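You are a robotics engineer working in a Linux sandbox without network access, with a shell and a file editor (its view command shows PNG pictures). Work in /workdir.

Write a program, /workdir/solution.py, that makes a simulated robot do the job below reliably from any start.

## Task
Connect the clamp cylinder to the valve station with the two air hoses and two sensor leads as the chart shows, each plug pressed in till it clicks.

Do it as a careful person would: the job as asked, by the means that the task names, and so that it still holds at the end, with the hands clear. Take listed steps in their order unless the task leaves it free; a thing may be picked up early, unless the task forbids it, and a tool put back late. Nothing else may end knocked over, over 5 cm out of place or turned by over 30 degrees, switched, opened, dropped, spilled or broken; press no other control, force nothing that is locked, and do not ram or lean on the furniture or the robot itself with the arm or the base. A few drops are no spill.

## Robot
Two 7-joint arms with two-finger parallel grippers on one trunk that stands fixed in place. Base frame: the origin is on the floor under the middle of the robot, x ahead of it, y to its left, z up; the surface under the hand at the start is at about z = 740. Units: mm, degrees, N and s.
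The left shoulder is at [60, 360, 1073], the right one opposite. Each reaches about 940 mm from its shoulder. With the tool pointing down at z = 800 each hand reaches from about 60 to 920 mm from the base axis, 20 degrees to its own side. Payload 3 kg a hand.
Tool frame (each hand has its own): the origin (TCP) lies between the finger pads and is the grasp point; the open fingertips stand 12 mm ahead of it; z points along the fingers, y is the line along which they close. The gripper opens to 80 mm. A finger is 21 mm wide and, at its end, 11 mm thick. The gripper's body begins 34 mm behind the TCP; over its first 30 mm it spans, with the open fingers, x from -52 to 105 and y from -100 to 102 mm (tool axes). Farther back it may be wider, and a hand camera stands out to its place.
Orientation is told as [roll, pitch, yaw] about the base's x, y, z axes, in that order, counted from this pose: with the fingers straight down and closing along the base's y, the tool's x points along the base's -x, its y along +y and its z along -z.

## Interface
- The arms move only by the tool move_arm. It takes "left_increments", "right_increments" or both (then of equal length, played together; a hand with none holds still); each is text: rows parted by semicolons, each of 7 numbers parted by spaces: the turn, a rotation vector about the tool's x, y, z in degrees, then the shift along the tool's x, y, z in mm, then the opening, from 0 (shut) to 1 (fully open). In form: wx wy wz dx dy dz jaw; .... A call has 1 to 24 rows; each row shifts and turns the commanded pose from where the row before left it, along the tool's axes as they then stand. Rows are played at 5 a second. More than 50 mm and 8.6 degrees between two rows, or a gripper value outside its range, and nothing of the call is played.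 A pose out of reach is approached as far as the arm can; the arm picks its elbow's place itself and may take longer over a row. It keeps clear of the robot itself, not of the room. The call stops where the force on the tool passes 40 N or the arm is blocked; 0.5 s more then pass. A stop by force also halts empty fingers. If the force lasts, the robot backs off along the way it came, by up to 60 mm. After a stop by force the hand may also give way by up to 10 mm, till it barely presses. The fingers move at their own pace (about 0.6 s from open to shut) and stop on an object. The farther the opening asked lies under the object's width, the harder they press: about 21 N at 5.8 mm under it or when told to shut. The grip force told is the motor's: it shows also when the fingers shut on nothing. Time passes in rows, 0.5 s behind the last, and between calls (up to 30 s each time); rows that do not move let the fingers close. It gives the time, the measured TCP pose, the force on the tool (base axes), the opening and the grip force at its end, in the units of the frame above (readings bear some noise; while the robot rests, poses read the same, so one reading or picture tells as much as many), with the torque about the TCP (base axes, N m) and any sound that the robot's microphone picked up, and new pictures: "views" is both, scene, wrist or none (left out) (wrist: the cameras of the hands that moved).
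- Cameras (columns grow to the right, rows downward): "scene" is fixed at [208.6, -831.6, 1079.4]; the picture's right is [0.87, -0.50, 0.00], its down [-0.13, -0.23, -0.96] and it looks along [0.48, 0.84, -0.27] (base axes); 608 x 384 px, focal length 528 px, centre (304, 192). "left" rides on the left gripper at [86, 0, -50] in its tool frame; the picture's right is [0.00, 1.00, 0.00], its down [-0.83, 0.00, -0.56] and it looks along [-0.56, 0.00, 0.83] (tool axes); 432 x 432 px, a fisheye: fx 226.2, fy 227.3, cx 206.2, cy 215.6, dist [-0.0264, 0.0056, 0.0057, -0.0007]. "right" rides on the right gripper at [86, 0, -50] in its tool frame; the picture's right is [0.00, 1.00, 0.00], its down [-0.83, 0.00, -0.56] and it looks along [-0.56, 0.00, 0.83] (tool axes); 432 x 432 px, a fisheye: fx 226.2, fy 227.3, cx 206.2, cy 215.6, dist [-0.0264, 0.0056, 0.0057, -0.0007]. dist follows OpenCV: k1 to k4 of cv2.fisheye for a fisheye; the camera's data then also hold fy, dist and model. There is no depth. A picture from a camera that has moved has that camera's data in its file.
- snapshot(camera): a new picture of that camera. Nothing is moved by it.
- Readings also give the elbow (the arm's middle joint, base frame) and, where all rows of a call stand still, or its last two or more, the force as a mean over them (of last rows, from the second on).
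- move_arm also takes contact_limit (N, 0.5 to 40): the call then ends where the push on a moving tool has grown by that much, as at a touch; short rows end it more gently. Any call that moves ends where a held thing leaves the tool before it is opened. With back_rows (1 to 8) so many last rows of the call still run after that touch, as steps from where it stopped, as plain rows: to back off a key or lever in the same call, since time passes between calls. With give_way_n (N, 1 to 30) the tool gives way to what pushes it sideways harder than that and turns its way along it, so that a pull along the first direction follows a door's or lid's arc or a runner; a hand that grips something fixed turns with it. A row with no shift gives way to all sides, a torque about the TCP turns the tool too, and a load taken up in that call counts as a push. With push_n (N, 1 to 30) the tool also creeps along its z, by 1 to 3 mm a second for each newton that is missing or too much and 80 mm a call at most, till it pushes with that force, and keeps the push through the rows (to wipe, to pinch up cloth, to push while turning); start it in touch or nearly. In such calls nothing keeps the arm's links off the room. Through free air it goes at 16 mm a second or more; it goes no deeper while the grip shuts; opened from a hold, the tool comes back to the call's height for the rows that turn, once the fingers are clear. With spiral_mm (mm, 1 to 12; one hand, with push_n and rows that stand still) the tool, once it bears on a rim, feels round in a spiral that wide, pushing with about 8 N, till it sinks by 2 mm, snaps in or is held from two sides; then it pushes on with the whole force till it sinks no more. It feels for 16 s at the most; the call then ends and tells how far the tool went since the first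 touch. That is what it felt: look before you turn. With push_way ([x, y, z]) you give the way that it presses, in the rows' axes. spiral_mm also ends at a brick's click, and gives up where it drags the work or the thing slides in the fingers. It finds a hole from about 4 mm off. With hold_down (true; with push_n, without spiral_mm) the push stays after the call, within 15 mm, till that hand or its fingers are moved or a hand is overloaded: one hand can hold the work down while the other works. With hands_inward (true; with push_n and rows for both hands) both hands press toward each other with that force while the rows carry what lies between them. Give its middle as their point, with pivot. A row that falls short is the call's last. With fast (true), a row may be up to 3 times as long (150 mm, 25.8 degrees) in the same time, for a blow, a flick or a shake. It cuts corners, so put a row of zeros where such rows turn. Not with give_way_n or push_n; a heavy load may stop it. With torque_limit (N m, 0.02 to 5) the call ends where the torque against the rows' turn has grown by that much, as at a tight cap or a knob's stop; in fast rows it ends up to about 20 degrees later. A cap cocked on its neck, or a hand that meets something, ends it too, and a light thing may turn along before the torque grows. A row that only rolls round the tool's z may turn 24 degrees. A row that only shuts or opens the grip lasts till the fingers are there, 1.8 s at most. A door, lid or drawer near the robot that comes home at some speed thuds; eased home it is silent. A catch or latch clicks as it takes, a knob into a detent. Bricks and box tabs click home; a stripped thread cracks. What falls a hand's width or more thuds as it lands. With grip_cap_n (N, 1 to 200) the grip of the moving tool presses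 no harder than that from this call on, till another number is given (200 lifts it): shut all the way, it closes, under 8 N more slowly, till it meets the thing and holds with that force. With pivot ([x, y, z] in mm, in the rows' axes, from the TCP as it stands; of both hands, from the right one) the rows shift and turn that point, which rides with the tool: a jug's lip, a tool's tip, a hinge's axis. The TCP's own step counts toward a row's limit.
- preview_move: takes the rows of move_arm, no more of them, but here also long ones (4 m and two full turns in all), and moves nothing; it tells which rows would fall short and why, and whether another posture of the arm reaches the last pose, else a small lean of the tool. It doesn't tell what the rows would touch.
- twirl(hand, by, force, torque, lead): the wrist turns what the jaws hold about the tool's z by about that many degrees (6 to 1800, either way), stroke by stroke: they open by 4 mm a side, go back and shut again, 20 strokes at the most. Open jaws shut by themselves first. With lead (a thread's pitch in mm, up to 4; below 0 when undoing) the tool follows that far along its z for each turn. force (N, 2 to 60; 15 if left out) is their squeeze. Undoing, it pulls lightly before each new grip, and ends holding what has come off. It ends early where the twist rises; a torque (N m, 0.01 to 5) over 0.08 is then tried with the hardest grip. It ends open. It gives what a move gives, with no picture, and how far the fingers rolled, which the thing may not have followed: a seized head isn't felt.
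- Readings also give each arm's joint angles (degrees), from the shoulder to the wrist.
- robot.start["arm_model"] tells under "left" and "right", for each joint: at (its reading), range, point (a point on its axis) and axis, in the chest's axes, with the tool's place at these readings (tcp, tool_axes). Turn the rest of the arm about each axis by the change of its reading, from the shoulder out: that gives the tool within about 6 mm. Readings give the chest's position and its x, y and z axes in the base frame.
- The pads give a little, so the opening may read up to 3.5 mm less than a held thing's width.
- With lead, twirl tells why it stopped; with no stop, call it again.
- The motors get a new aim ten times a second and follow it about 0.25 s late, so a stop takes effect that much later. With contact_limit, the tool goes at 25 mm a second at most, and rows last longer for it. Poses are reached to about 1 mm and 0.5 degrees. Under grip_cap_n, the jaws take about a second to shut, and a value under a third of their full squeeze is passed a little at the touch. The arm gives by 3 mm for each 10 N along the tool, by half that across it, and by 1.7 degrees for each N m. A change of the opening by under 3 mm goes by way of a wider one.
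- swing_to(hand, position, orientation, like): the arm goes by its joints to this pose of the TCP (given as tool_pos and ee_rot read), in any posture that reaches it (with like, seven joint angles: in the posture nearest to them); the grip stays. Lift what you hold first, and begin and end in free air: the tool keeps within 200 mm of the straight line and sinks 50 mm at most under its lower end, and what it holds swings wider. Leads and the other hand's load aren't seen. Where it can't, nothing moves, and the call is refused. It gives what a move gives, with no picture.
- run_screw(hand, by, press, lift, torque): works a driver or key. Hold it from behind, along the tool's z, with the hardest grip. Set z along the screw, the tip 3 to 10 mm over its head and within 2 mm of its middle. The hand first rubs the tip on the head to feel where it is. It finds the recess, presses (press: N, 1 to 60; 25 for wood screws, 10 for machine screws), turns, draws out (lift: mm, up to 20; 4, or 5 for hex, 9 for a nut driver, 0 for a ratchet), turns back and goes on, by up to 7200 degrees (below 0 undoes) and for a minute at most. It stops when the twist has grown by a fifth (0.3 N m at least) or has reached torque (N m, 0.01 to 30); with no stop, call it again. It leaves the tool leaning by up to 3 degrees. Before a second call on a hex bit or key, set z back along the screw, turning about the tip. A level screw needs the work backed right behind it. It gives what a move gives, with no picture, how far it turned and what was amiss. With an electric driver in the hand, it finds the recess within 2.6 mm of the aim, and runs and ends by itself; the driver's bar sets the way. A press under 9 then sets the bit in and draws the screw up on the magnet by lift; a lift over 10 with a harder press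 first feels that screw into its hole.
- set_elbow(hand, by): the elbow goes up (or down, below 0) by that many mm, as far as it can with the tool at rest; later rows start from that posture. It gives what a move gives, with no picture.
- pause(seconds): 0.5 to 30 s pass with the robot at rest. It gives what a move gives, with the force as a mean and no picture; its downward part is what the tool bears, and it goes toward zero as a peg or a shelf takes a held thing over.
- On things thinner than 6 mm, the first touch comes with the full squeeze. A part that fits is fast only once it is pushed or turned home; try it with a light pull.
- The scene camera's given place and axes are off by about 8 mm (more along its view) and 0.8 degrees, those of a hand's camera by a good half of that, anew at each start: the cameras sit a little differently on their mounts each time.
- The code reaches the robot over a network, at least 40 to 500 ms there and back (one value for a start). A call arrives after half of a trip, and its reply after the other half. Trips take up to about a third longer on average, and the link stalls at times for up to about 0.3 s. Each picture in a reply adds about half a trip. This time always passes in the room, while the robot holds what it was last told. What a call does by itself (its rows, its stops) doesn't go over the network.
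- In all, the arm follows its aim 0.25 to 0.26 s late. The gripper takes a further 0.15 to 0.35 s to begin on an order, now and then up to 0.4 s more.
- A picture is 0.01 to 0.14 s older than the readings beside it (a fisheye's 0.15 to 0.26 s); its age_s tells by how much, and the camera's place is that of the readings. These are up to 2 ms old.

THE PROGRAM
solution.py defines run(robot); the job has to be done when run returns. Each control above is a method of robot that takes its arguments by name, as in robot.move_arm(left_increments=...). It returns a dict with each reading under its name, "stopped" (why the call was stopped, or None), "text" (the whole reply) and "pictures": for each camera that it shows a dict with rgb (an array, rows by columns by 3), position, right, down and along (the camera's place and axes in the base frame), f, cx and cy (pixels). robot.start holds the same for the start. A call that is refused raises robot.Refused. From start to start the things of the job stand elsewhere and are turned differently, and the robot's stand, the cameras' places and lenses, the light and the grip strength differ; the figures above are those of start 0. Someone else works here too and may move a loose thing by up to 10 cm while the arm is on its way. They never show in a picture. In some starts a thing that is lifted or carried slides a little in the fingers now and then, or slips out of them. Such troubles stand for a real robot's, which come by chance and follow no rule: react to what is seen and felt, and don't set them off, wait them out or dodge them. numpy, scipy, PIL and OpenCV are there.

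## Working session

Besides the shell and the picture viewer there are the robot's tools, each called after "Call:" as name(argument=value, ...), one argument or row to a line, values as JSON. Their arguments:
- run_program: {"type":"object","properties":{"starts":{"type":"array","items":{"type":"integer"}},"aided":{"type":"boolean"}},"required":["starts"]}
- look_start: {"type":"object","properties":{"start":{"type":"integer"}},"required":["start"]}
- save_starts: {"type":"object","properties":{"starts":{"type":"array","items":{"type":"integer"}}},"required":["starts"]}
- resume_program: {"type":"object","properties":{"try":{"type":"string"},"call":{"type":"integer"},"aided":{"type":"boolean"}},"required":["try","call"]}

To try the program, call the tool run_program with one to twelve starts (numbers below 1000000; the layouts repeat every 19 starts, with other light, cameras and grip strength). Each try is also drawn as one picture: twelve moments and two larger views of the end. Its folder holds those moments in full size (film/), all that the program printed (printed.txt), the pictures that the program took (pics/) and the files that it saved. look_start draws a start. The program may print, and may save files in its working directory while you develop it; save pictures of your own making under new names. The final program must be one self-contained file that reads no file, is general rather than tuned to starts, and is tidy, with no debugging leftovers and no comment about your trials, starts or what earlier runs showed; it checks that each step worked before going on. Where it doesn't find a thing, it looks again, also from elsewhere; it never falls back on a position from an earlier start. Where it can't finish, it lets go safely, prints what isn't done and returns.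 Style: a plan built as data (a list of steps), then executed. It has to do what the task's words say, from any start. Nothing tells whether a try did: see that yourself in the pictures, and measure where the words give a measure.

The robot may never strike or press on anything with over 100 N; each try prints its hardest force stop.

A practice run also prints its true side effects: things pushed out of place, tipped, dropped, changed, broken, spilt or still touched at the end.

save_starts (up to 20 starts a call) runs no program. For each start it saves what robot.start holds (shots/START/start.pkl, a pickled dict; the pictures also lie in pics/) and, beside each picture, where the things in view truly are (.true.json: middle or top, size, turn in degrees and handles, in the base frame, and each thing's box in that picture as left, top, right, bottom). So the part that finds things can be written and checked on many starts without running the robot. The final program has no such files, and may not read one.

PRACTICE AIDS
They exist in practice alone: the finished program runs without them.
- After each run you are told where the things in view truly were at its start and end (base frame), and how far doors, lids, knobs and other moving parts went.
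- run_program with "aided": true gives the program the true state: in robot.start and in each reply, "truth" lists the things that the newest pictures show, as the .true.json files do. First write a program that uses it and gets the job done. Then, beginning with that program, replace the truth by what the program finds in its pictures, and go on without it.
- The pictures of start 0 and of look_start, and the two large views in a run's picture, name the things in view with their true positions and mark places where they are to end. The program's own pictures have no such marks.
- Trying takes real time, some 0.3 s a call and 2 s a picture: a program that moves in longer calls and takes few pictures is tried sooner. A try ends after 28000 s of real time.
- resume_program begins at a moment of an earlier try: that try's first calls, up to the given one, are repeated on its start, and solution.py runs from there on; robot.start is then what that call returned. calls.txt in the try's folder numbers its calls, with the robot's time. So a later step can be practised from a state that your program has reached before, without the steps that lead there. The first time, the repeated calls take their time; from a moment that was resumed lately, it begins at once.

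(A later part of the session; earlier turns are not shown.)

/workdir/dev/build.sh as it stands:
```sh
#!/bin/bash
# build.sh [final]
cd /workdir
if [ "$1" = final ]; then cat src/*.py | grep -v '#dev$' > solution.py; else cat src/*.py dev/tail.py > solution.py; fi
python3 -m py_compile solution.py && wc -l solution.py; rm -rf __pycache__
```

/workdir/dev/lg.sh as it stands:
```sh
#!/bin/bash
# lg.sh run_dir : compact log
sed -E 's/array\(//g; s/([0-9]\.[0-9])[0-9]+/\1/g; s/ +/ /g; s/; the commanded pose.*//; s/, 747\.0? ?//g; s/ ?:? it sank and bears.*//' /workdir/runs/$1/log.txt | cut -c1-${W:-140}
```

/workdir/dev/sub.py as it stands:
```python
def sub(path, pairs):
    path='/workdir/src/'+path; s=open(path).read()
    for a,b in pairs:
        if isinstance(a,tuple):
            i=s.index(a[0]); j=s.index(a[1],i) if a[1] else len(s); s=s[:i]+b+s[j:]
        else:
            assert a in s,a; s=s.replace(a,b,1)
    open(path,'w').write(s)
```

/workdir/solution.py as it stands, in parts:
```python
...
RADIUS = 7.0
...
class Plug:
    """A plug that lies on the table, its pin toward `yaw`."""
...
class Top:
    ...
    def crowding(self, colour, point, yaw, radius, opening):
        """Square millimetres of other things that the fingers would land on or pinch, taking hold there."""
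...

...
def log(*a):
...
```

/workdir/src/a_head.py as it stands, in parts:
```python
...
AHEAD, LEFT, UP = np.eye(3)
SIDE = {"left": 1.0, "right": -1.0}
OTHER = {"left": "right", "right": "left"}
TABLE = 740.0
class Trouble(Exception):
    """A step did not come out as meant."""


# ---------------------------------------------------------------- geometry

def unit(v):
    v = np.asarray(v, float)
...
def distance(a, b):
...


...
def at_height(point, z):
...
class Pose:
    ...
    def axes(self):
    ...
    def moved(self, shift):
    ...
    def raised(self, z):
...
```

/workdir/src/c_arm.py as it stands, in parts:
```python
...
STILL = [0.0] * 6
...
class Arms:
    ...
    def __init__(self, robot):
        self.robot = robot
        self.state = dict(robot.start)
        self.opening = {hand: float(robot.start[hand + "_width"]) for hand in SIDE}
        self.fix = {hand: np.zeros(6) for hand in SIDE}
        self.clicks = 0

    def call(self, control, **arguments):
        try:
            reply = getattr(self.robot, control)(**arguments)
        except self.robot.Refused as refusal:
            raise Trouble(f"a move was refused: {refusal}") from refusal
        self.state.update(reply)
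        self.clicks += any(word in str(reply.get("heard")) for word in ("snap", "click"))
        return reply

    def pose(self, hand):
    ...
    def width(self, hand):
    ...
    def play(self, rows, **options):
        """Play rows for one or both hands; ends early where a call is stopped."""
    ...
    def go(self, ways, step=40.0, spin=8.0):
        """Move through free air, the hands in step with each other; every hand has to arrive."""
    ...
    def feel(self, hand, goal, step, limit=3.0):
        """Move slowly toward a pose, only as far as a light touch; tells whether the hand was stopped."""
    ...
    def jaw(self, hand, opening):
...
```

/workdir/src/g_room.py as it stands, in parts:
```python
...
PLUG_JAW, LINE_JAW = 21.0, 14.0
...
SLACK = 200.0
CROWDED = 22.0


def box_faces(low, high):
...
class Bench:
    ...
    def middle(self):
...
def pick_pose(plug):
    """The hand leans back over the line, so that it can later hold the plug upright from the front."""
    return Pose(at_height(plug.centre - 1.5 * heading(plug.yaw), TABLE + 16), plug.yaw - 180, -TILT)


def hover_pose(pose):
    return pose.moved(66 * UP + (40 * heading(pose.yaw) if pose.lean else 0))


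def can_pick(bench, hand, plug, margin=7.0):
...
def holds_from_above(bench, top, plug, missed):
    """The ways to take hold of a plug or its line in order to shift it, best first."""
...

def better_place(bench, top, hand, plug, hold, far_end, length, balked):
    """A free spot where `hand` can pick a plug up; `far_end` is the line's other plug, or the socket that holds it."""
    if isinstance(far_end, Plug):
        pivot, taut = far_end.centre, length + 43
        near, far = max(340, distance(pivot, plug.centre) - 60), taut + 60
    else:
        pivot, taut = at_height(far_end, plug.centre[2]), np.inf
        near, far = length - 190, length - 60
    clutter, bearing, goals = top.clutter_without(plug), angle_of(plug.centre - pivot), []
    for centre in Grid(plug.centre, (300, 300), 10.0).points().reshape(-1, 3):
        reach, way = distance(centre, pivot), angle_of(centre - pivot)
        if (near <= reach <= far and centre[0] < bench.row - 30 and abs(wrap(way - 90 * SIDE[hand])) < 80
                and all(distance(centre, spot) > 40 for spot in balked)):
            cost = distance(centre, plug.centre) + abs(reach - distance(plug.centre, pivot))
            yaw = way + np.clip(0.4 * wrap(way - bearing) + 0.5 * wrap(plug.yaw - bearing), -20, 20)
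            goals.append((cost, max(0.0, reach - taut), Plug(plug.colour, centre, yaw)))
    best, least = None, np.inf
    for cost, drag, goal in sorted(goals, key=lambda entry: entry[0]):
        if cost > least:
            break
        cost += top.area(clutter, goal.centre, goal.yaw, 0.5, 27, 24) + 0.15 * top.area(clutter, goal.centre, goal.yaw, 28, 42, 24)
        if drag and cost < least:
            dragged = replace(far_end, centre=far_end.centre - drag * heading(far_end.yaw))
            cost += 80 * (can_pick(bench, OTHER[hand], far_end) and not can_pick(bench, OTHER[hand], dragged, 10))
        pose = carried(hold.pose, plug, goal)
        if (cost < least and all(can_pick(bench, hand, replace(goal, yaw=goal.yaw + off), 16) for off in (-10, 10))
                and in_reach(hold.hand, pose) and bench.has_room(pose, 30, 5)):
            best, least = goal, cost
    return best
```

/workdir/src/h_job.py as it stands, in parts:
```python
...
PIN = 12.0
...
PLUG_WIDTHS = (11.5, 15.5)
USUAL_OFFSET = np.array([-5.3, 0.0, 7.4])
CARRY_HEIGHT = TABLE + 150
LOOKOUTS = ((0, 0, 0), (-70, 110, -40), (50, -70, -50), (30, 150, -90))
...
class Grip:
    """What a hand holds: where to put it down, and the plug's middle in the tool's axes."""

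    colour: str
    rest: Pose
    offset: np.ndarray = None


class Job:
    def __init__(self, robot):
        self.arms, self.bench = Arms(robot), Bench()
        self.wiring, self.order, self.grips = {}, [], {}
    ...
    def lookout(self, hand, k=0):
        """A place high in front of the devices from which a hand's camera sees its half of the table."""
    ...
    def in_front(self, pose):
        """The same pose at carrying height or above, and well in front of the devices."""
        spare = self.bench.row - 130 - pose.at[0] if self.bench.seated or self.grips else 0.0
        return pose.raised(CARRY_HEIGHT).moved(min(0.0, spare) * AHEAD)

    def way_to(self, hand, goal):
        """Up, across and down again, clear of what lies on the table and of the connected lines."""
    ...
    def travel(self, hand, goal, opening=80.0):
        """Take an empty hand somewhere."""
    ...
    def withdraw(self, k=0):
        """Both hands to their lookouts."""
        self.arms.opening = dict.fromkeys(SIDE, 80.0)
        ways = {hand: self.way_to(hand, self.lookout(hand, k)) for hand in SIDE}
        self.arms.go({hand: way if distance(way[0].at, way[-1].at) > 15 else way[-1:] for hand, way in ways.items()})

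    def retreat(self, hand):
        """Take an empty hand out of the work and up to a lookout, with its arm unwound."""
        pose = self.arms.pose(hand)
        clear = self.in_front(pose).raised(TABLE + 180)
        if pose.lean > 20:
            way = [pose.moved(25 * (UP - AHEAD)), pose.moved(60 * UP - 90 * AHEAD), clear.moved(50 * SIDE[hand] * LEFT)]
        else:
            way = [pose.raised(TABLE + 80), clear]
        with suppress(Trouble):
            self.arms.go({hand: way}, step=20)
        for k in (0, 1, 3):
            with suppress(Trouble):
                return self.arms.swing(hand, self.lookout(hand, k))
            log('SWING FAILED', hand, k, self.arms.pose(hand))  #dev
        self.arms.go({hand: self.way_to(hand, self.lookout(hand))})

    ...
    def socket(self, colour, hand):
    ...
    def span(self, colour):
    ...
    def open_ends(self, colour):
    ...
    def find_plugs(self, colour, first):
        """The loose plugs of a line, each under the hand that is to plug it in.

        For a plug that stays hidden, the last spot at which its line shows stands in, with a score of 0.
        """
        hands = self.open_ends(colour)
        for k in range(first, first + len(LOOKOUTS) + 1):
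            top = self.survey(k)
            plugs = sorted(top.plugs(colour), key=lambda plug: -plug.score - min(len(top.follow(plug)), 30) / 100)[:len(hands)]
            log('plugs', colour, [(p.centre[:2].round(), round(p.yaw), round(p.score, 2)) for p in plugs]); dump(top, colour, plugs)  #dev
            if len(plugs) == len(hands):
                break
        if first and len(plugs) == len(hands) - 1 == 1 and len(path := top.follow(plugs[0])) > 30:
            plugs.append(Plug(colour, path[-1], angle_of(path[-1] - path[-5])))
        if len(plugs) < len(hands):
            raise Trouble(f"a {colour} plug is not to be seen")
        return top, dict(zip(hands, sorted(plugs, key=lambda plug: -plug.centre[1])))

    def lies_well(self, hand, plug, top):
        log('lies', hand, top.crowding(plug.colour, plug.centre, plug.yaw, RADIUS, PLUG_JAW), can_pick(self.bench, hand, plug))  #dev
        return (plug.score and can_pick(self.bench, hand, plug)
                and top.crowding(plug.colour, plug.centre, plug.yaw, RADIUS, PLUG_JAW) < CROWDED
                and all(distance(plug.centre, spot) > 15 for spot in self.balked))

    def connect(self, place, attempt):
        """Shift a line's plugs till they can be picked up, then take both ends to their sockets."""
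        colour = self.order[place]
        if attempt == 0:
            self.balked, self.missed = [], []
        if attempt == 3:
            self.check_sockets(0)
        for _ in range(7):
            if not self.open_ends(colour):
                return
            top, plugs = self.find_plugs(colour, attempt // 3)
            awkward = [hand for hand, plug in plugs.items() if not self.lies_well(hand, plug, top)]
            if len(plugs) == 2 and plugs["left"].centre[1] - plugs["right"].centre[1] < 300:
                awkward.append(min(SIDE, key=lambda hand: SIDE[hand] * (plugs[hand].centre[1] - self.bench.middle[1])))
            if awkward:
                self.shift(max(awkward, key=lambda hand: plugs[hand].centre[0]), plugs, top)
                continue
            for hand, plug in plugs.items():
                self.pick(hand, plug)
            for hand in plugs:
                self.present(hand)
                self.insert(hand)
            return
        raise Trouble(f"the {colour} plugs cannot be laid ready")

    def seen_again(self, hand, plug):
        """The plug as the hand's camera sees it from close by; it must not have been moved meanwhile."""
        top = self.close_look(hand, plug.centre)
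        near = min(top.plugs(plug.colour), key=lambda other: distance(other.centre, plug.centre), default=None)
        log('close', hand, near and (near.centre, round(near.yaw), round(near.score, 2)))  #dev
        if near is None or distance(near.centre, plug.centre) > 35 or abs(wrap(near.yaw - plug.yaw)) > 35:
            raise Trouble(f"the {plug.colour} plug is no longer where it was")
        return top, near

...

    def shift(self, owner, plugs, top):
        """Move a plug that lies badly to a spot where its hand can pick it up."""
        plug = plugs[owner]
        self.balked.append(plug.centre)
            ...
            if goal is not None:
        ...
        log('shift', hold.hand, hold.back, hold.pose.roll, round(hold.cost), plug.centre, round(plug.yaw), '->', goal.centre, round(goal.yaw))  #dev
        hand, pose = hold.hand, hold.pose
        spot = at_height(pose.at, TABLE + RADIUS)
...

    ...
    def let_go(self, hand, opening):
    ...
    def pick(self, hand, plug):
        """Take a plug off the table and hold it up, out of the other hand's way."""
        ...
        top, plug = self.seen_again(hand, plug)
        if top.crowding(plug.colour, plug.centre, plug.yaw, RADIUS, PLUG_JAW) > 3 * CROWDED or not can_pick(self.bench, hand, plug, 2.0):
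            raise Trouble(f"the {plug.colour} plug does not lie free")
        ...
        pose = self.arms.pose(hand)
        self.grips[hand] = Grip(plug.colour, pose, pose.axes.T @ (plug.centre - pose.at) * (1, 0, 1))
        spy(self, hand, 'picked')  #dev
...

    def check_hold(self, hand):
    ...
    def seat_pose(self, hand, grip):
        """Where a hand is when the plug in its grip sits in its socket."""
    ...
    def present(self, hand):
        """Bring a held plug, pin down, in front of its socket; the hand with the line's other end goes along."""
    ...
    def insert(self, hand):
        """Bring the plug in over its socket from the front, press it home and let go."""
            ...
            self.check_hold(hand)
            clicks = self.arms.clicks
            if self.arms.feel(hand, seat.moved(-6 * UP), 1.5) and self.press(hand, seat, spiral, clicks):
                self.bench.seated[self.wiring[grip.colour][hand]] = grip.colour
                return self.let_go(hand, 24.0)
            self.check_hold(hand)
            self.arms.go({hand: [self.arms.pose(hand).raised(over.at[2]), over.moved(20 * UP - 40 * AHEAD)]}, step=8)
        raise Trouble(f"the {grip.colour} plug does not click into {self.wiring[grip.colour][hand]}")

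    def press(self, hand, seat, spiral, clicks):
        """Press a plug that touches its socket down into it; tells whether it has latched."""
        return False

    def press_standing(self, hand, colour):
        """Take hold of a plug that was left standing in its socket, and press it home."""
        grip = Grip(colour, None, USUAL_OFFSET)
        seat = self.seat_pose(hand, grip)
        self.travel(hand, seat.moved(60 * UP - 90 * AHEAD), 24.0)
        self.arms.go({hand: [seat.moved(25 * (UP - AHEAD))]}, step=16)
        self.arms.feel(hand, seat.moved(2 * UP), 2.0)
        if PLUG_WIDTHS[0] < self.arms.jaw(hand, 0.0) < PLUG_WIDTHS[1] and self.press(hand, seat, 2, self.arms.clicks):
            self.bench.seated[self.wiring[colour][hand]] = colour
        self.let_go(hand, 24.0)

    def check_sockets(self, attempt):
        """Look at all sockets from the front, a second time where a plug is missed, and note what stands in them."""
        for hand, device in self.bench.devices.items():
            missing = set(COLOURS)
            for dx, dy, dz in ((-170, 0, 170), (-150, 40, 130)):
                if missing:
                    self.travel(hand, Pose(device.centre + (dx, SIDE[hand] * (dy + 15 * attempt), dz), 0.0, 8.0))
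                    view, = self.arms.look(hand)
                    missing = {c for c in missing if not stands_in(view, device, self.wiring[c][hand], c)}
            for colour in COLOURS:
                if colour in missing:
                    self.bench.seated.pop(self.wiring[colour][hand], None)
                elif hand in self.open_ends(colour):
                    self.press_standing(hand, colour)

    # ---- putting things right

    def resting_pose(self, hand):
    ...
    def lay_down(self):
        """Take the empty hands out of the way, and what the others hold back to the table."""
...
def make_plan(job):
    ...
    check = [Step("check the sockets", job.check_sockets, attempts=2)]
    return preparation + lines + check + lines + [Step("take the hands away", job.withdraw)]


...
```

```bash
cd /workdir && for s in 21 22 29; do W=110 dev/lg.sh 013_start$s | grep -E '^(contact| push)' | awk '/^contact/{printf "\n%s %s %s |",$2,$3,$6} / push/{printf " %s:%s%s",$2,$5,($9=="snap"?"*":"")}'; done; echo; grep -h stands runs/013*/log.txt | awk '{printf "%s ",$3}' | cut -c1-600; grep -h '^ready' runs/013*/log.txt | sed 's/\.0//g' | tr '\n' ' ' | cut -c1-1500
```

```text
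left blue 8.5] | 9:1.9] 12:-2.7]*
right blue 9.0] | 9:2.4] 12:2.1] 15:-0.7]*
left red 7.5] | 9:1.4] 12:1.1] 15:-1.9]*
right red 8.3] | 9:-1.3]*
left black 7.3] | 9:1.3] 12:1.1] 15:-2.4]*
right black 7.4] | 9:2.2] 12:-1.0]*
left yellow 6.7] | 9:0.9] 12:-1.8]*
right yellow 7.1] | 9:1.8] 12:-0.7]*
left red 9.4] | 9:2.6] 12:0.3] 15:0.3] 18:0.2] 21:0.4] 25:0.4] 30:0.3]
right red 10.2] | 9:3.8] 12:3.0] 15:-0.8]*
left blue 10.4] | 9:3.1] 12:2.2] 15:0.3] 18:0.3] 21:0.3] 25:0.2] 30:0.2]
right blue 9.6] | 9:3.3] 12:1.5] 15:-0.2]*
left black 5.6] | 9:2.8] 12:-0.7]*
right black 6.5] | 9:2.9] 12:-0.0]*
left yellow 7.2] | 9:3.2] 12:-1.2]*
right yellow 6.8] | 9:3.4] 12:-0.9]*
left blue 9.9] | 9:-0.5] 12:-0.8]*
right blue 10.1] | 9:-1.9]*
left red 7.6] | 9:-1.6] 12:-2.8]*
right red 6.3] | 9:-2.6]*
left black 8.1] | 9:-0.5] 12:-2.4]*
right black 5.6] | 9:0.7] 12:-0.4] 15:-0.5] 18:-0.5] 21:-0.5] 25:-0.5] 30:-0.5]
left yellow 5.8] | 9:-0.2] 12:-0.3] 15:0.7] 18:0.6] 21:1.2] 25:1.1] 30:1.0]
right yellow 7.5] | 9:0.7] 12:0.7] 15:0.7] 18:0.7] 21:0.6] 25:0.6] 30:0.6]
8.6 0.0 0.0 0.0 25.1 1.1 0.0 0.0 69.2 1.1 0.0 0.0 0.0 0.0 0.0 5.3 0.0 0.2 0.0 21.5 0.0 0.4 0.0 69.6 2.4 0.0 18.0 0.0 0.0 10.9 9.0 0.0 0.6 0.0 22.8 0.5 0.1 0.0 71.4 9.4 0.0 16.8 0.0 0.0 8.8 5.5 0.0 0.2 0.0 18.4 8.0 0.1 0.0 71.0 2.5 0.0 18.8 0.0 0.0 10.3 7.3 0.7 0.3 0.0 20.2 9.3 0.1 0.0 65.6 3.2 0.0 15.7 0.0 0.0 9.5 6.4 2.7 0.2 0.0 26.0 0.2 0.3 0.0 65.9 0.5 0.0 17.5 0.0 0.0 9.1 0.0 36.6 0.0 0.0 0.0 0.0 0.0 0.0 37.4 0.0 1.3 0.0 0.0 0.0 0.0 34.1 0.0 0.0 0.0 0.0 0.0 0.0 43.3 0.0 0.8 0.0 0.0 0.6 0.0 37.2 0.0 0.0 0.0 0.0 0.0 0.0 34.9 0.0 1.8 0.0 0.0 1.8 0.0 35.6 0.0 0.0 0.0 0.0 0.0 0.0 27.4 0.0 3.8 0
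ready left [38, 27, 2, 134, 57, -33, -23] ready right [88, 41, -66, 133, 143, 14, -99] ready left [37, 24, -4, 142, 42, -33, -11] ready right [79, 34, -43, 139, 28, -20, 19] ready left [92, 46, -47, 124, 68, -8, -8] ready right [36, 25, -0, 139, 48, -33, -16] ready left [78, 35, -37, 133, 49, -18, 1] ready right [38, 23, -11, 146, 31, -32, -3] ready left [21, 29, 11, 130, 52, -32, -29] ready right [71, 37, -41, 131, 20, -17, 23] ready left [61, 33, -29, 131, 38, -20, 1] ready right [8, 26, 12, 139, 32, -33, -18] ready left [83, 46, -45, 120, 44, -7, 11] ready right [46, 30, -16, 132, 41, -25, -9] ready left [71, 39, -34, 123, 56, -15, -9] ready right [23, 27, 3, 135, 39, -30, -17] ready left [50, 32, -16, 127, 53, -24, -17] ready right [8, 26, 11, 139, 31, -33, -17] ready left [19, 29, 12, 130, 52, -32, -30] ready right [74, 38, -44, 132, 15, -17, 28] ready left [87, 51, -48, 115, 68, -2, -9] ready right [44, 30, -13, 132, 45, -26, -13] ready left [71, 40, -34, 121, 63, -14, -15] ready right [29, 27, -4, 136, 36, -30, -12] 
```

View /workdir/runs/013_start29/film.png

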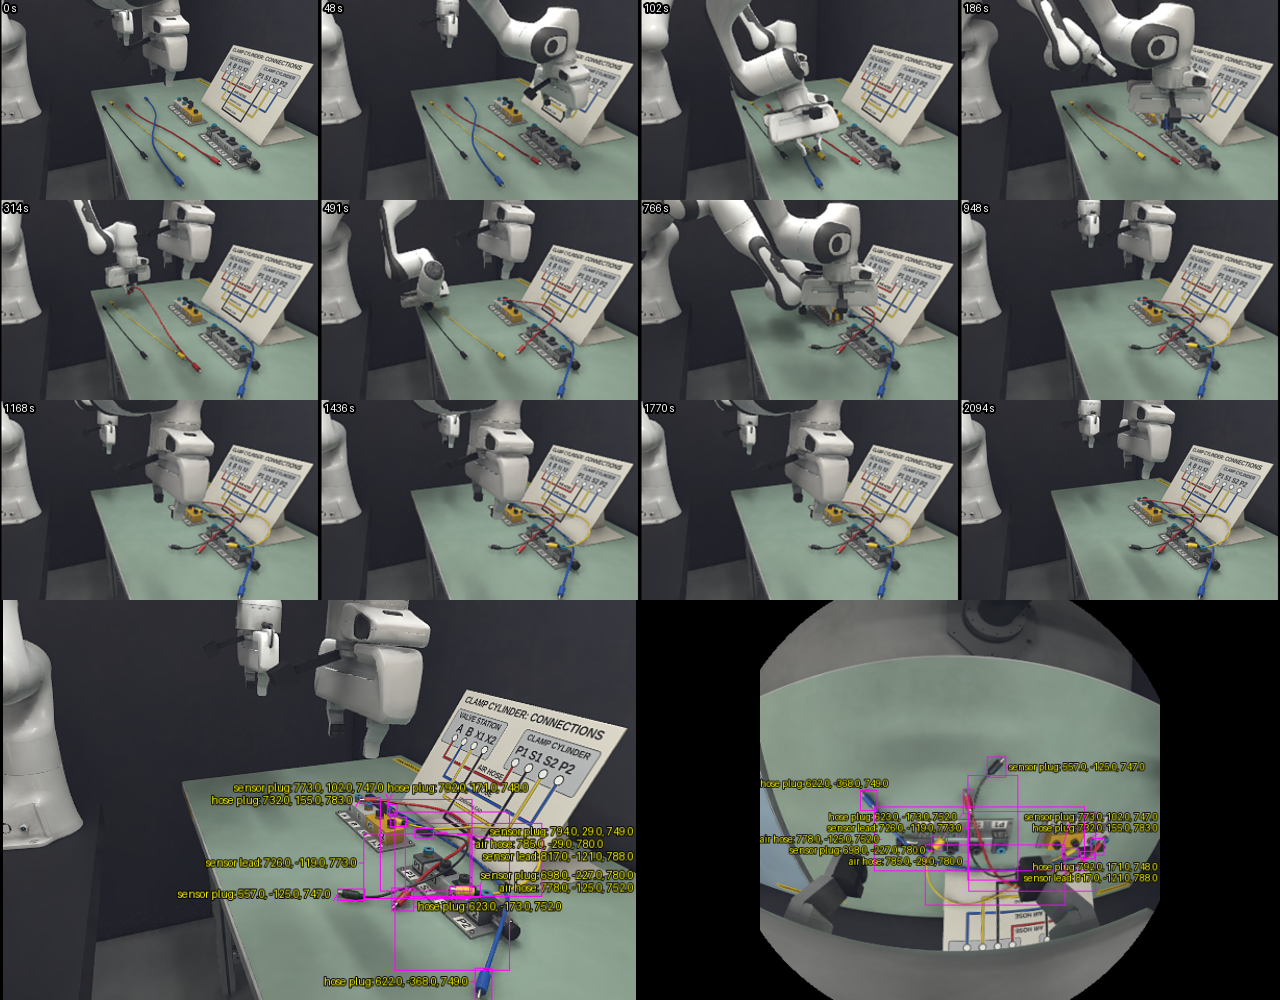

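```bash
cd /workdir && for s in 22 29; do W=110 dev/lg.sh 013_start$s | grep -E '^(contact| push| pull|spy.*front)' | awk '/^spy/{if(p)print b; b="";p=0} {b=b"\n"$0} / push 30/{p=1} END{if(p)print b}' | grep -vE 'push (21|25)|pull 16'; done
```

```text
spy left front true [-4.1, 0.2, 7.8] tilt 1 model [-5.6, 0.0, 7.2] w 13.3
contact left red [0.2, -0.3, 9.4] 0 grip 35.1
 push 9 [1.7, -0.2, 2.6] [-0.3, 0.6, 6.5] None (805.0, 2)
 push 12 [1.4, -0.0, 0.3] [-2.5, 1.0, 10.3] None (803.0, 1)
 pull 4 True [0.3, 0.0, 0.1] [-4.7, -1.0, 3.6] None (803.0, 2)
 pull 8 True [0.0, 0.0, 0.0] [-3.5, -0.6, -0.5] None (803.0, 2)
 pull 12 False [1.1, 0.4, 11.2] [-0.1, 0.6, -1.0] None (814.0, 2)
 push 15 [1.7, -0.0, 0.3] [-4.6, 0.9, 11.7] None (803.0, 2)
 push 18 [1.7, -0.0, 0.2] [-6.6, 1.7, 17.3] None (803.0, 2)
 pull 4 True [0.1, 0.1, 0.1] [-2.4, 1.4, 1.2] None (803.0, 2)
 pull 8 True [0.2, -0.1, 0.0] [-5.2, 1.4, -0.1] None (803.0, 3)
 pull 12 True [0.2, 0.0, 0.9] [-6.8, 0.8, -2.0] None (804.0, 3)
 push 30 [1.9, -0.0, 0.3] [-16.1, 3.7, 29.4] None (803.0, 2)
 pull 4 True [0.0, 0.1, 0.0] [-5.3, 0.4, 0.5] None (803.0, 2)
 pull 8 True [0.0, -0.1, 0.1] [-1.6, 0.8, -0.5] None (803.0, 2)
 pull 12 False [2.1, -0.4, 9.7] [0.5, -0.8, 3.3] None (813.0, 2)

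spy left front true [-3.3, -0.0, 6.8] tilt 2 model [-5.0, 0.0, 7.6] w 13.4
contact left blue [-0.2, 0.4, 10.4] 0 grip 34.8
 push 9 [2.8, -0.1, 3.1] [-0.8, 0.2, 6.6] None (806.0, 2)
 push 12 [2.6, 0.1, 2.2] [-2.4, 0.8, 10.7] None (805.0, 1)
 pull 4 True [0.0, 0.0, -0.1] [-2.8, -1.5, -0.4] thud (805.0, 1)
 pull 8 False [2.1, -1.0, 9.0] [0.4, -0.5, -0.9] thud (814.0, 2)
 push 15 [3.1, -0.0, 0.3] [-5.0, 0.2, 11.4] None (803.0, 3)
 push 18 [3.1, -0.0, 0.3] [-6.4, 0.9, 17.4] None (803.0, 3)
 pull 4 True [0.1, -0.1, 0.0] [-0.8, -0.6, 2.3] thud (803.0, 3)
 pull 8 True [0.0, 0.0, 0.0] [-3.8, -0.2, 5.3] thud (803.0, 3)
 pull 12 False [0.5, 0.0, 1.0] [-0.5, -2.2, -10.3] thud (804.0, 3)
 push 30 [2.9, -0.2, 0.2] [-5.6, 4.0, 29.4] None (803.0, 2)
 pull 4 True [0.3, -0.1, 0.1] [-4.2, 2.1, 2.8] thud (803.0, 3)
 pull 8 True [0.2, 0.0, 0.1] [-5.2, 0.9, 0.2] thud (803.0, 3)
 pull 12 False [1.0, 0.6, 10.3] [0.2, -0.1, -0.9] thud (813.0, 3)

spy right front true [-3.9, -0.3, 8.3] tilt 1 model [-4.7, 0.0, 8.2] w 13.3
contact right black [0.3, 0.1, 5.6] 0 grip 21.9
 push 9 [2.8, 0.0, 0.7] [-0.5, 0.6, 7.1] None (805.0, 5)
 push 12 [2.5, 0.3, -0.4] [-3.8, -0.6, 11.3] None (805.0, 5)
 push 15 [2.5, 0.2, -0.5] [-4.4, -1.0, 14.4] None (805.0, 5)
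 push 18 [2.5, 0.2, -0.5] [-5.4, -1.2, 17.5] None (805.0, 5)
 push 30 [2.4, 0.2, -0.5] [-10.8, -2.1, 29.6] None (805.0, 5)
 pull 4 True [0.2, 0.1, 0.1] [-0.6, 0.3, 4.2] pop (805.0, 5)
 pull 8 True [0.0, 0.0, 0.0] [0.7, 0.2, 1.1] pop (805.0, 5)
 pull 12 False [0.9, -0.3, 9.9] [0.4, 0.4, -0.6] pop (814.0, 5)

spy left front true [-5.5, -0.4, 7.2] tilt 0 model [-5.4, 0.0, 7.1] w 13.2
contact left yellow [-0.2, 0.2, 5.8] 0 grip 22.5
 push 9 [-0.3, 0.4, -0.2] [-0.7, 0.1, 7.4] None (805.0, 2)
 push 12 [-0.5, 0.4, -0.3] [-3.4, 1.9, 11.2] None (805.0, 1)
 pull 4 True [0.3, 0.0, 0.1] [-3.8, -0.7, 0.6] thud (805.0, 2)
 pull 8 True [-0.1, -0.2, 0.9] [0.7, -0.5, 1.0] thud (806.0, 2)
 pull 12 False [1.2, -0.5, 9.2] [0.2, 0.1, -0.1] thud (815.0, 2)
 push 15 [0.4, 0.2, 0.7] [-3.9, 1.2, 12.5] None (806.0, 4)
 push 18 [0.4, 0.2, 0.6] [-4.9, 1.6, 17.7] None (806.0, 4)
 pull 4 True [0.2, -0.1, 0.1] [-6.4, 0.7, 1.3] thud (806.0, 5)
 pull 8 True [0.0, 0.1, 0.1] [-3.6, 1.4, 0.4] thud (806.0, 5)
 pull 12 False [1.9, 0.2, 10.6] [0.7, 0.2, -1.4] thud (816.0, 5)
 push 30 [0.7, 0.1, 1.0] [-7.1, 3.8, 29.2] None (806.0, 5)
 pull 4 True [0.1, 0.0, 0.0] [-1.8, 0.7, 6.6] thud (806.0, 6)
 pull 8 True [0.1, 0.0, 0.0] [-4.2, 0.3, 7.3] thud (806.0, 6)
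 pull 12 False [0.0, 0.0, 0.1] [-0.9, -0.8, -4.0] thud (806.0, 6)

spy right front true [-5.7, 0.0, 6.4] tilt 1 model [-5.9, -0.0, 7.1] w 13.5
contact right yellow [1.7, 0.1, 7.5] 0 grip 21.9
 push 9 [2.3, 0.6, 0.7] [-1.0, 0.4, 7.5] None (806.0, 4)
 push 12 [2.2, 0.6, 0.7] [-9.7, 11.1, 11.4] None (806.0, 4)
 push 15 [2.2, 0.6, 0.7] [-10.5, 10.9, 14.6] None (806.0, 3)
 push 18 [2.2, 0.6, 0.7] [-11.2, 10.8, 17.4] None (806.0, 3)
 push 30 [2.1, 0.6, 0.6] [-14.1, 9.7, 29.4] None (806.0, 3)
 pull 4 True [-0.1, -0.1, 0.0] [-3.7, 1.3, 3.1] thud (806.0, 3)
 pull 8 True [0.1, 0.0, 0.2] [-4.6, 0.7, -1.3] thud (806.0, 3)
 pull 12 False [1.7, -0.8, 8.2] [0.0, 0.3, -0.5] thud (814.0, 3)
```

```bash
cd /workdir/dev && python3 - <<'EOF'
from sub import sub
sub('a_head.py',[('''    """A step did not come out as meant."""
''','''    """A step did not come out as meant."""


class OutOfReach(Trouble):
    """A loose plug lies where no hand can get at it."""
''')])
sub('c_arm.py',[
('self.clicks = 0','self.clicks, self.popped = 0, False'),
('''        self.clicks += any(word in str(reply.get("heard")) for word in ("snap", "click"))
''','''        heard = str(reply.get("heard"))
        self.clicks += "snap" in heard or "click" in heard
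        self.popped |= "pop" in heard
        if heard not in ('None', 'snap'): log('HEARD', heard, self.state['time_s'])  #dev
'''),
])
sub('g_room.py',[
('CROWDED = 22.0\n','CROWDED = 22.0\nGRIP_BACK = 5.5  # behind the middle of a plug, so that the fingertips stay clear of the socket\n'),
('plug.centre - 1.5 * heading','plug.centre - GRIP_BACK * heading'),
('def hover_pose(','''def pick_crowding(top, plug):
    return top.crowding(plug.colour, at_height(pick_pose(plug).at, plug.centre[2]), plug.yaw, RADIUS, PLUG_JAW)


def hover_pose('''),
(('def better_place(','    clutter, bearing'),'''def better_place(bench, top, hand, plug, hold, far_end, length, balked, tow):
    """A free spot where `hand` can pick a plug up; `far_end` is the line's other plug, or the socket that holds it.

    To `tow`, the spot is so far off that the other plug is drawn along.
    """
    if isinstance(far_end, Plug):
        pivot, taut = far_end.centre, length + 43
        apart = distance(pivot, plug.centre)
        near, far = (max(taut, apart) + 70, np.inf) if tow else (max(340, apart - 60), taut + 60)
    else:
        pivot, taut = at_height(far_end, plug.centre[2]), np.inf
        near, far = length - 190, length - 60
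'''),
('+ abs(reach - distance(plug.centre, pivot))\n','+ abs(reach - distance(plug.centre, pivot)) + 2 * tow * centre[0]\n'),
])
sub('h_job.py',[
('USUAL_OFFSET = np.array([-5.3, 0.0, 7.4])\n',''),
('''    offset: np.ndarray = None
''','''    offset: np.ndarray = None

    @classmethod
    def on(cls, plug, pose):
        return cls(plug.colour, pose, pose.axes.T @ (plug.centre - pose.at) * (1, 0, 1))
'''),
('if self.bench.seated or self.grips else 0.0','if self.order else 0.0'),
(('        ways = {hand: self.way_to(hand, self.lookout(hand, k))','    def retreat'),'''        self.arms.go({hand: self.way_to(hand, self.lookout(hand, k)) for hand in SIDE})

'''),
('if first and len(plugs) == len(hands) - 1 == 1 and','if first and len(hands) == 2 and len(plugs) == 1 and'),
('raise Trouble(f"a {colour} plug is not to be seen")','raise OutOfReach(f"a {colour} plug is not to be seen")'),
(('    def lies_well(','    def seen_again'),'''    def lies_well(self, hand, plug, top):
        log('lies', hand, pick_crowding(top, plug), can_pick(self.bench, hand, plug))  #dev
        return (plug.score and can_pick(self.bench, hand, plug) and pick_crowding(top, plug) < CROWDED
                and all(distance(plug.centre, spot) > 15 for spot in self.balked))

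    def lay_ready(self, colour, first):
        """Shift a line's loose plugs till each can be picked up by its hand; returns them."""
        for _ in range(7):
            top, plugs = self.find_plugs(colour, first)
            awkward = [hand for hand, plug in plugs.items() if not self.lies_well(hand, plug, top)]
            if len(plugs) == 2 and plugs["left"].centre[1] - plugs["right"].centre[1] < 300:
                awkward.append(min(SIDE, key=lambda hand: SIDE[hand] * (plugs[hand].centre[1] - self.bench.middle[1])))
            if not awkward:
                return plugs
            self.shift(max(awkward, key=lambda hand: plugs[hand].centre[0]), plugs, top)
        raise OutOfReach(f"the {colour} plugs cannot be laid ready")

    def connect(self, place, attempt):
        """Take both ends of a line to their sockets. A lost end is drawn back by the other one."""
        colour = self.order[place]
        if not self.open_ends(colour):
            return
        if attempt == 0:
            self.balked, self.missed = [], []
        try:
            plugs = self.lay_ready(colour, attempt // 2)
        except OutOfReach:
            self.check_sockets(0)
            if len(self.open_ends(colour)) == 1:
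                self.unplug(OTHER[self.open_ends(colour)[0]], colour)
            raise
        for hand, plug in plugs.items():
            self.pick(hand, plug)
        for hand in plugs:
            self.present(hand)
            self.insert(hand)

'''),
(('    def shift(self','        hand, pose = hold.hand'),'''    def plan_shift(self, owner, plugs, top):
        """A plug, a hold on it and a goal for it: the one that lies badly, or else the other one to tow it."""
        for hand in sorted(plugs, key=lambda hand: hand != owner):
            plug = plugs[hand]
            far_end = plugs.get(OTHER[hand], self.socket(plug.colour, OTHER[hand]))
            length = self.span(plug.colour) + SLACK
            for hold in holds_from_above(self.bench, top, plug, self.missed)[:6]:
                goal = better_place(self.bench, top, hand, plug, hold, far_end, length, self.balked, hand != owner)
                if goal is not None:
                    return plug, hold, goal
        raise OutOfReach(f"there is no way to shift the {plugs[owner].colour} plug")

    def shift(self, owner, plugs, top):
        """Move a plug that lies badly to a spot where its hand can pick it up."""
        self.balked.append(plugs[owner].centre)
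        plug, hold, goal = self.plan_shift(owner, plugs, top)
        log('shift', hold.hand, plug is plugs[owner], hold.back, hold.pose.roll, round(hold.cost), plug.centre, round(plug.yaw), '->', goal.centre, round(goal.yaw))  #dev
'''),
('top.crowding(plug.colour, plug.centre, plug.yaw, RADIUS, PLUG_JAW) > 3 * CROWDED','pick_crowding(top, plug) > 3 * CROWDED'),
('Grip(plug.colour, pose, pose.axes.T @ (plug.centre - pose.at) * (1, 0, 1))','Grip.on(plug, pose)'),
(('            clicks = self.arms.clicks\n','    def check_sockets'),'''            clicks = self.arms.clicks
            self.arms.feel(hand, seat.moved(4 * UP), 1.5)
            log('contact', hand, self.arms.pose(hand).at - seat.at)  #dev
            if self.press(hand, seat, clicks, {"push_n": 14, "spiral_mm": spiral}, {"push_n": 20}, {"push_n": 28}):
                self.bench.seated[self.wiring[grip.colour][hand]] = grip.colour
                return self.let_go(hand, 24.0)
            self.draw_out(hand, seat)
        raise Trouble(f"the {grip.colour} plug does not click into {self.wiring[grip.colour][hand]}")

    def press(self, hand, seat, clicks, *pushes):
        """Press the held plug down, harder each time, till a new click is heard; tells whether it was."""
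        for push in pushes:
            miss = self.arms.pose(hand).at - seat.at
            if self.arms.clicks > clicks or self.arms.width(hand) < 10 or miss[2] < -7 or np.hypot(*miss[:2]) > 7:
                break
            self.arms.play({hand: [STILL] * 10}, push_way=(self.arms.pose(hand).axes.T @ -UP).tolist(), **push)
            log('push', push['push_n'], self.arms.pose(hand).at - seat.at, self.arms.clicks - clicks, self.arms.state[hand + '_force'], self.arms.width(hand), str(self.arms.state['stopped'])[29:80])  #dev
        return self.arms.clicks > clicks

    def draw_out(self, hand, seat):
        """Lift the held plug straight off its socket and take it to the front."""
        self.check_hold(hand)
        self.arms.go({hand: [self.arms.pose(hand).raised(seat.at[2] + PIN + 8)]}, step=2.5)
        self.arms.go({hand: [seat.moved(45 * UP - 50 * AHEAD)]}, step=12)

    def take_standing(self, hand, colour):
        """Take hold of a plug that stands in its socket; it may later be laid down far out on the hand's side."""
        spot = np.array([max(self.bench.row - 320, 430), self.bench.middle[1] + 40 + SIDE[hand] * 420, TABLE + RADIUS])
        plug = Plug(colour, spot, SIDE[hand] * 110)
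        grip = Grip.on(plug, pick_pose(plug))
        seat = self.seat_pose(hand, grip)
        self.travel(hand, seat.moved(60 * UP - 90 * AHEAD), 26.0)
        self.arms.go({hand: [seat.moved(25 * (UP - AHEAD))]}, step=16)
        self.arms.feel(hand, seat.moved(1.5 * UP), 2.0)
        if not PLUG_WIDTHS[0] < self.arms.jaw(hand, 0.0) < PLUG_WIDTHS[1]:
            raise Trouble(f"the {hand} hand did not get hold")
        log('standing', hand, colour, self.arms.pose(hand).at - seat.at, self.arms.width(hand))  #dev
        return grip, seat

    def unplug(self, hand, colour):
        grip, seat = self.take_standing(hand, colour)
        self.grips[hand] = grip
        del self.bench.seated[self.wiring[colour][hand]]
        self.draw_out(hand, seat)
        self.lay_down()

    def press_again(self, hand, colour):
        """Press home a plug that stands in its socket but may not have latched."""
        seat = self.take_standing(hand, colour)[1]
        self.press(hand, seat, self.arms.clicks, {"push_n": 14}, {"push_n": 22})
        self.bench.seated[self.wiring[colour][hand]] = colour
        self.let_go(hand, 24.0)

'''),
('''        for hand, device in self.bench.devices.items():
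            missing''','''        doubt, self.arms.popped = self.arms.popped, False
        for hand, device in self.bench.devices.items():
            missing'''),
('''                elif hand in self.open_ends(colour):
                    self.press_standing(hand, colour)''','''                elif doubt or hand in self.open_ends(colour):
                    self.press_again(hand, colour)'''),
])
EOF
./build.sh; grep -n "Grip.on\|cls(plug" ../solution.py
```

```text
1369 solution.py
871:        return cls(plug.colour, pose, pose.axes.T @ (plug.centre - pose.at) * (1, 0, 1))
1146:        self.grips[hand] = Grip.on(plug, pose)
1215:        grip = Grip.on(plug, pick_pose(plug))
```

```bash
cd /workdir/dev && python3 - <<'EOF'
from sub import sub
sub('h_job.py',[
('''        if not self.open_ends(colour):
            return
        if attempt == 0:''','''        ends = self.open_ends(colour)
        if not ends:
            return
        if attempt == 0:'''),
('''            if len(self.open_ends(colour)) == 1:
                self.unplug(OTHER[self.open_ends(colour)[0]], colour)''','''            if len(ends) == 1 and self.open_ends(colour) == ends:
                self.unplug(OTHER[ends[0]], colour)'''),
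('        doubt, self.arms.popped = self.arms.popped, False\n',''),
('''elif doubt or hand in self.open_ends(colour):
                    self.press_again(hand, colour)
''','''elif self.arms.popped or hand in self.open_ends(colour):
                    self.press_again(hand, colour)
        self.arms.popped = False
'''),
('preparation + lines + check + lines + [','preparation + 2 * (lines + check) + ['),
])
EOF
./build.sh
```

```text
1370 solution.py
```

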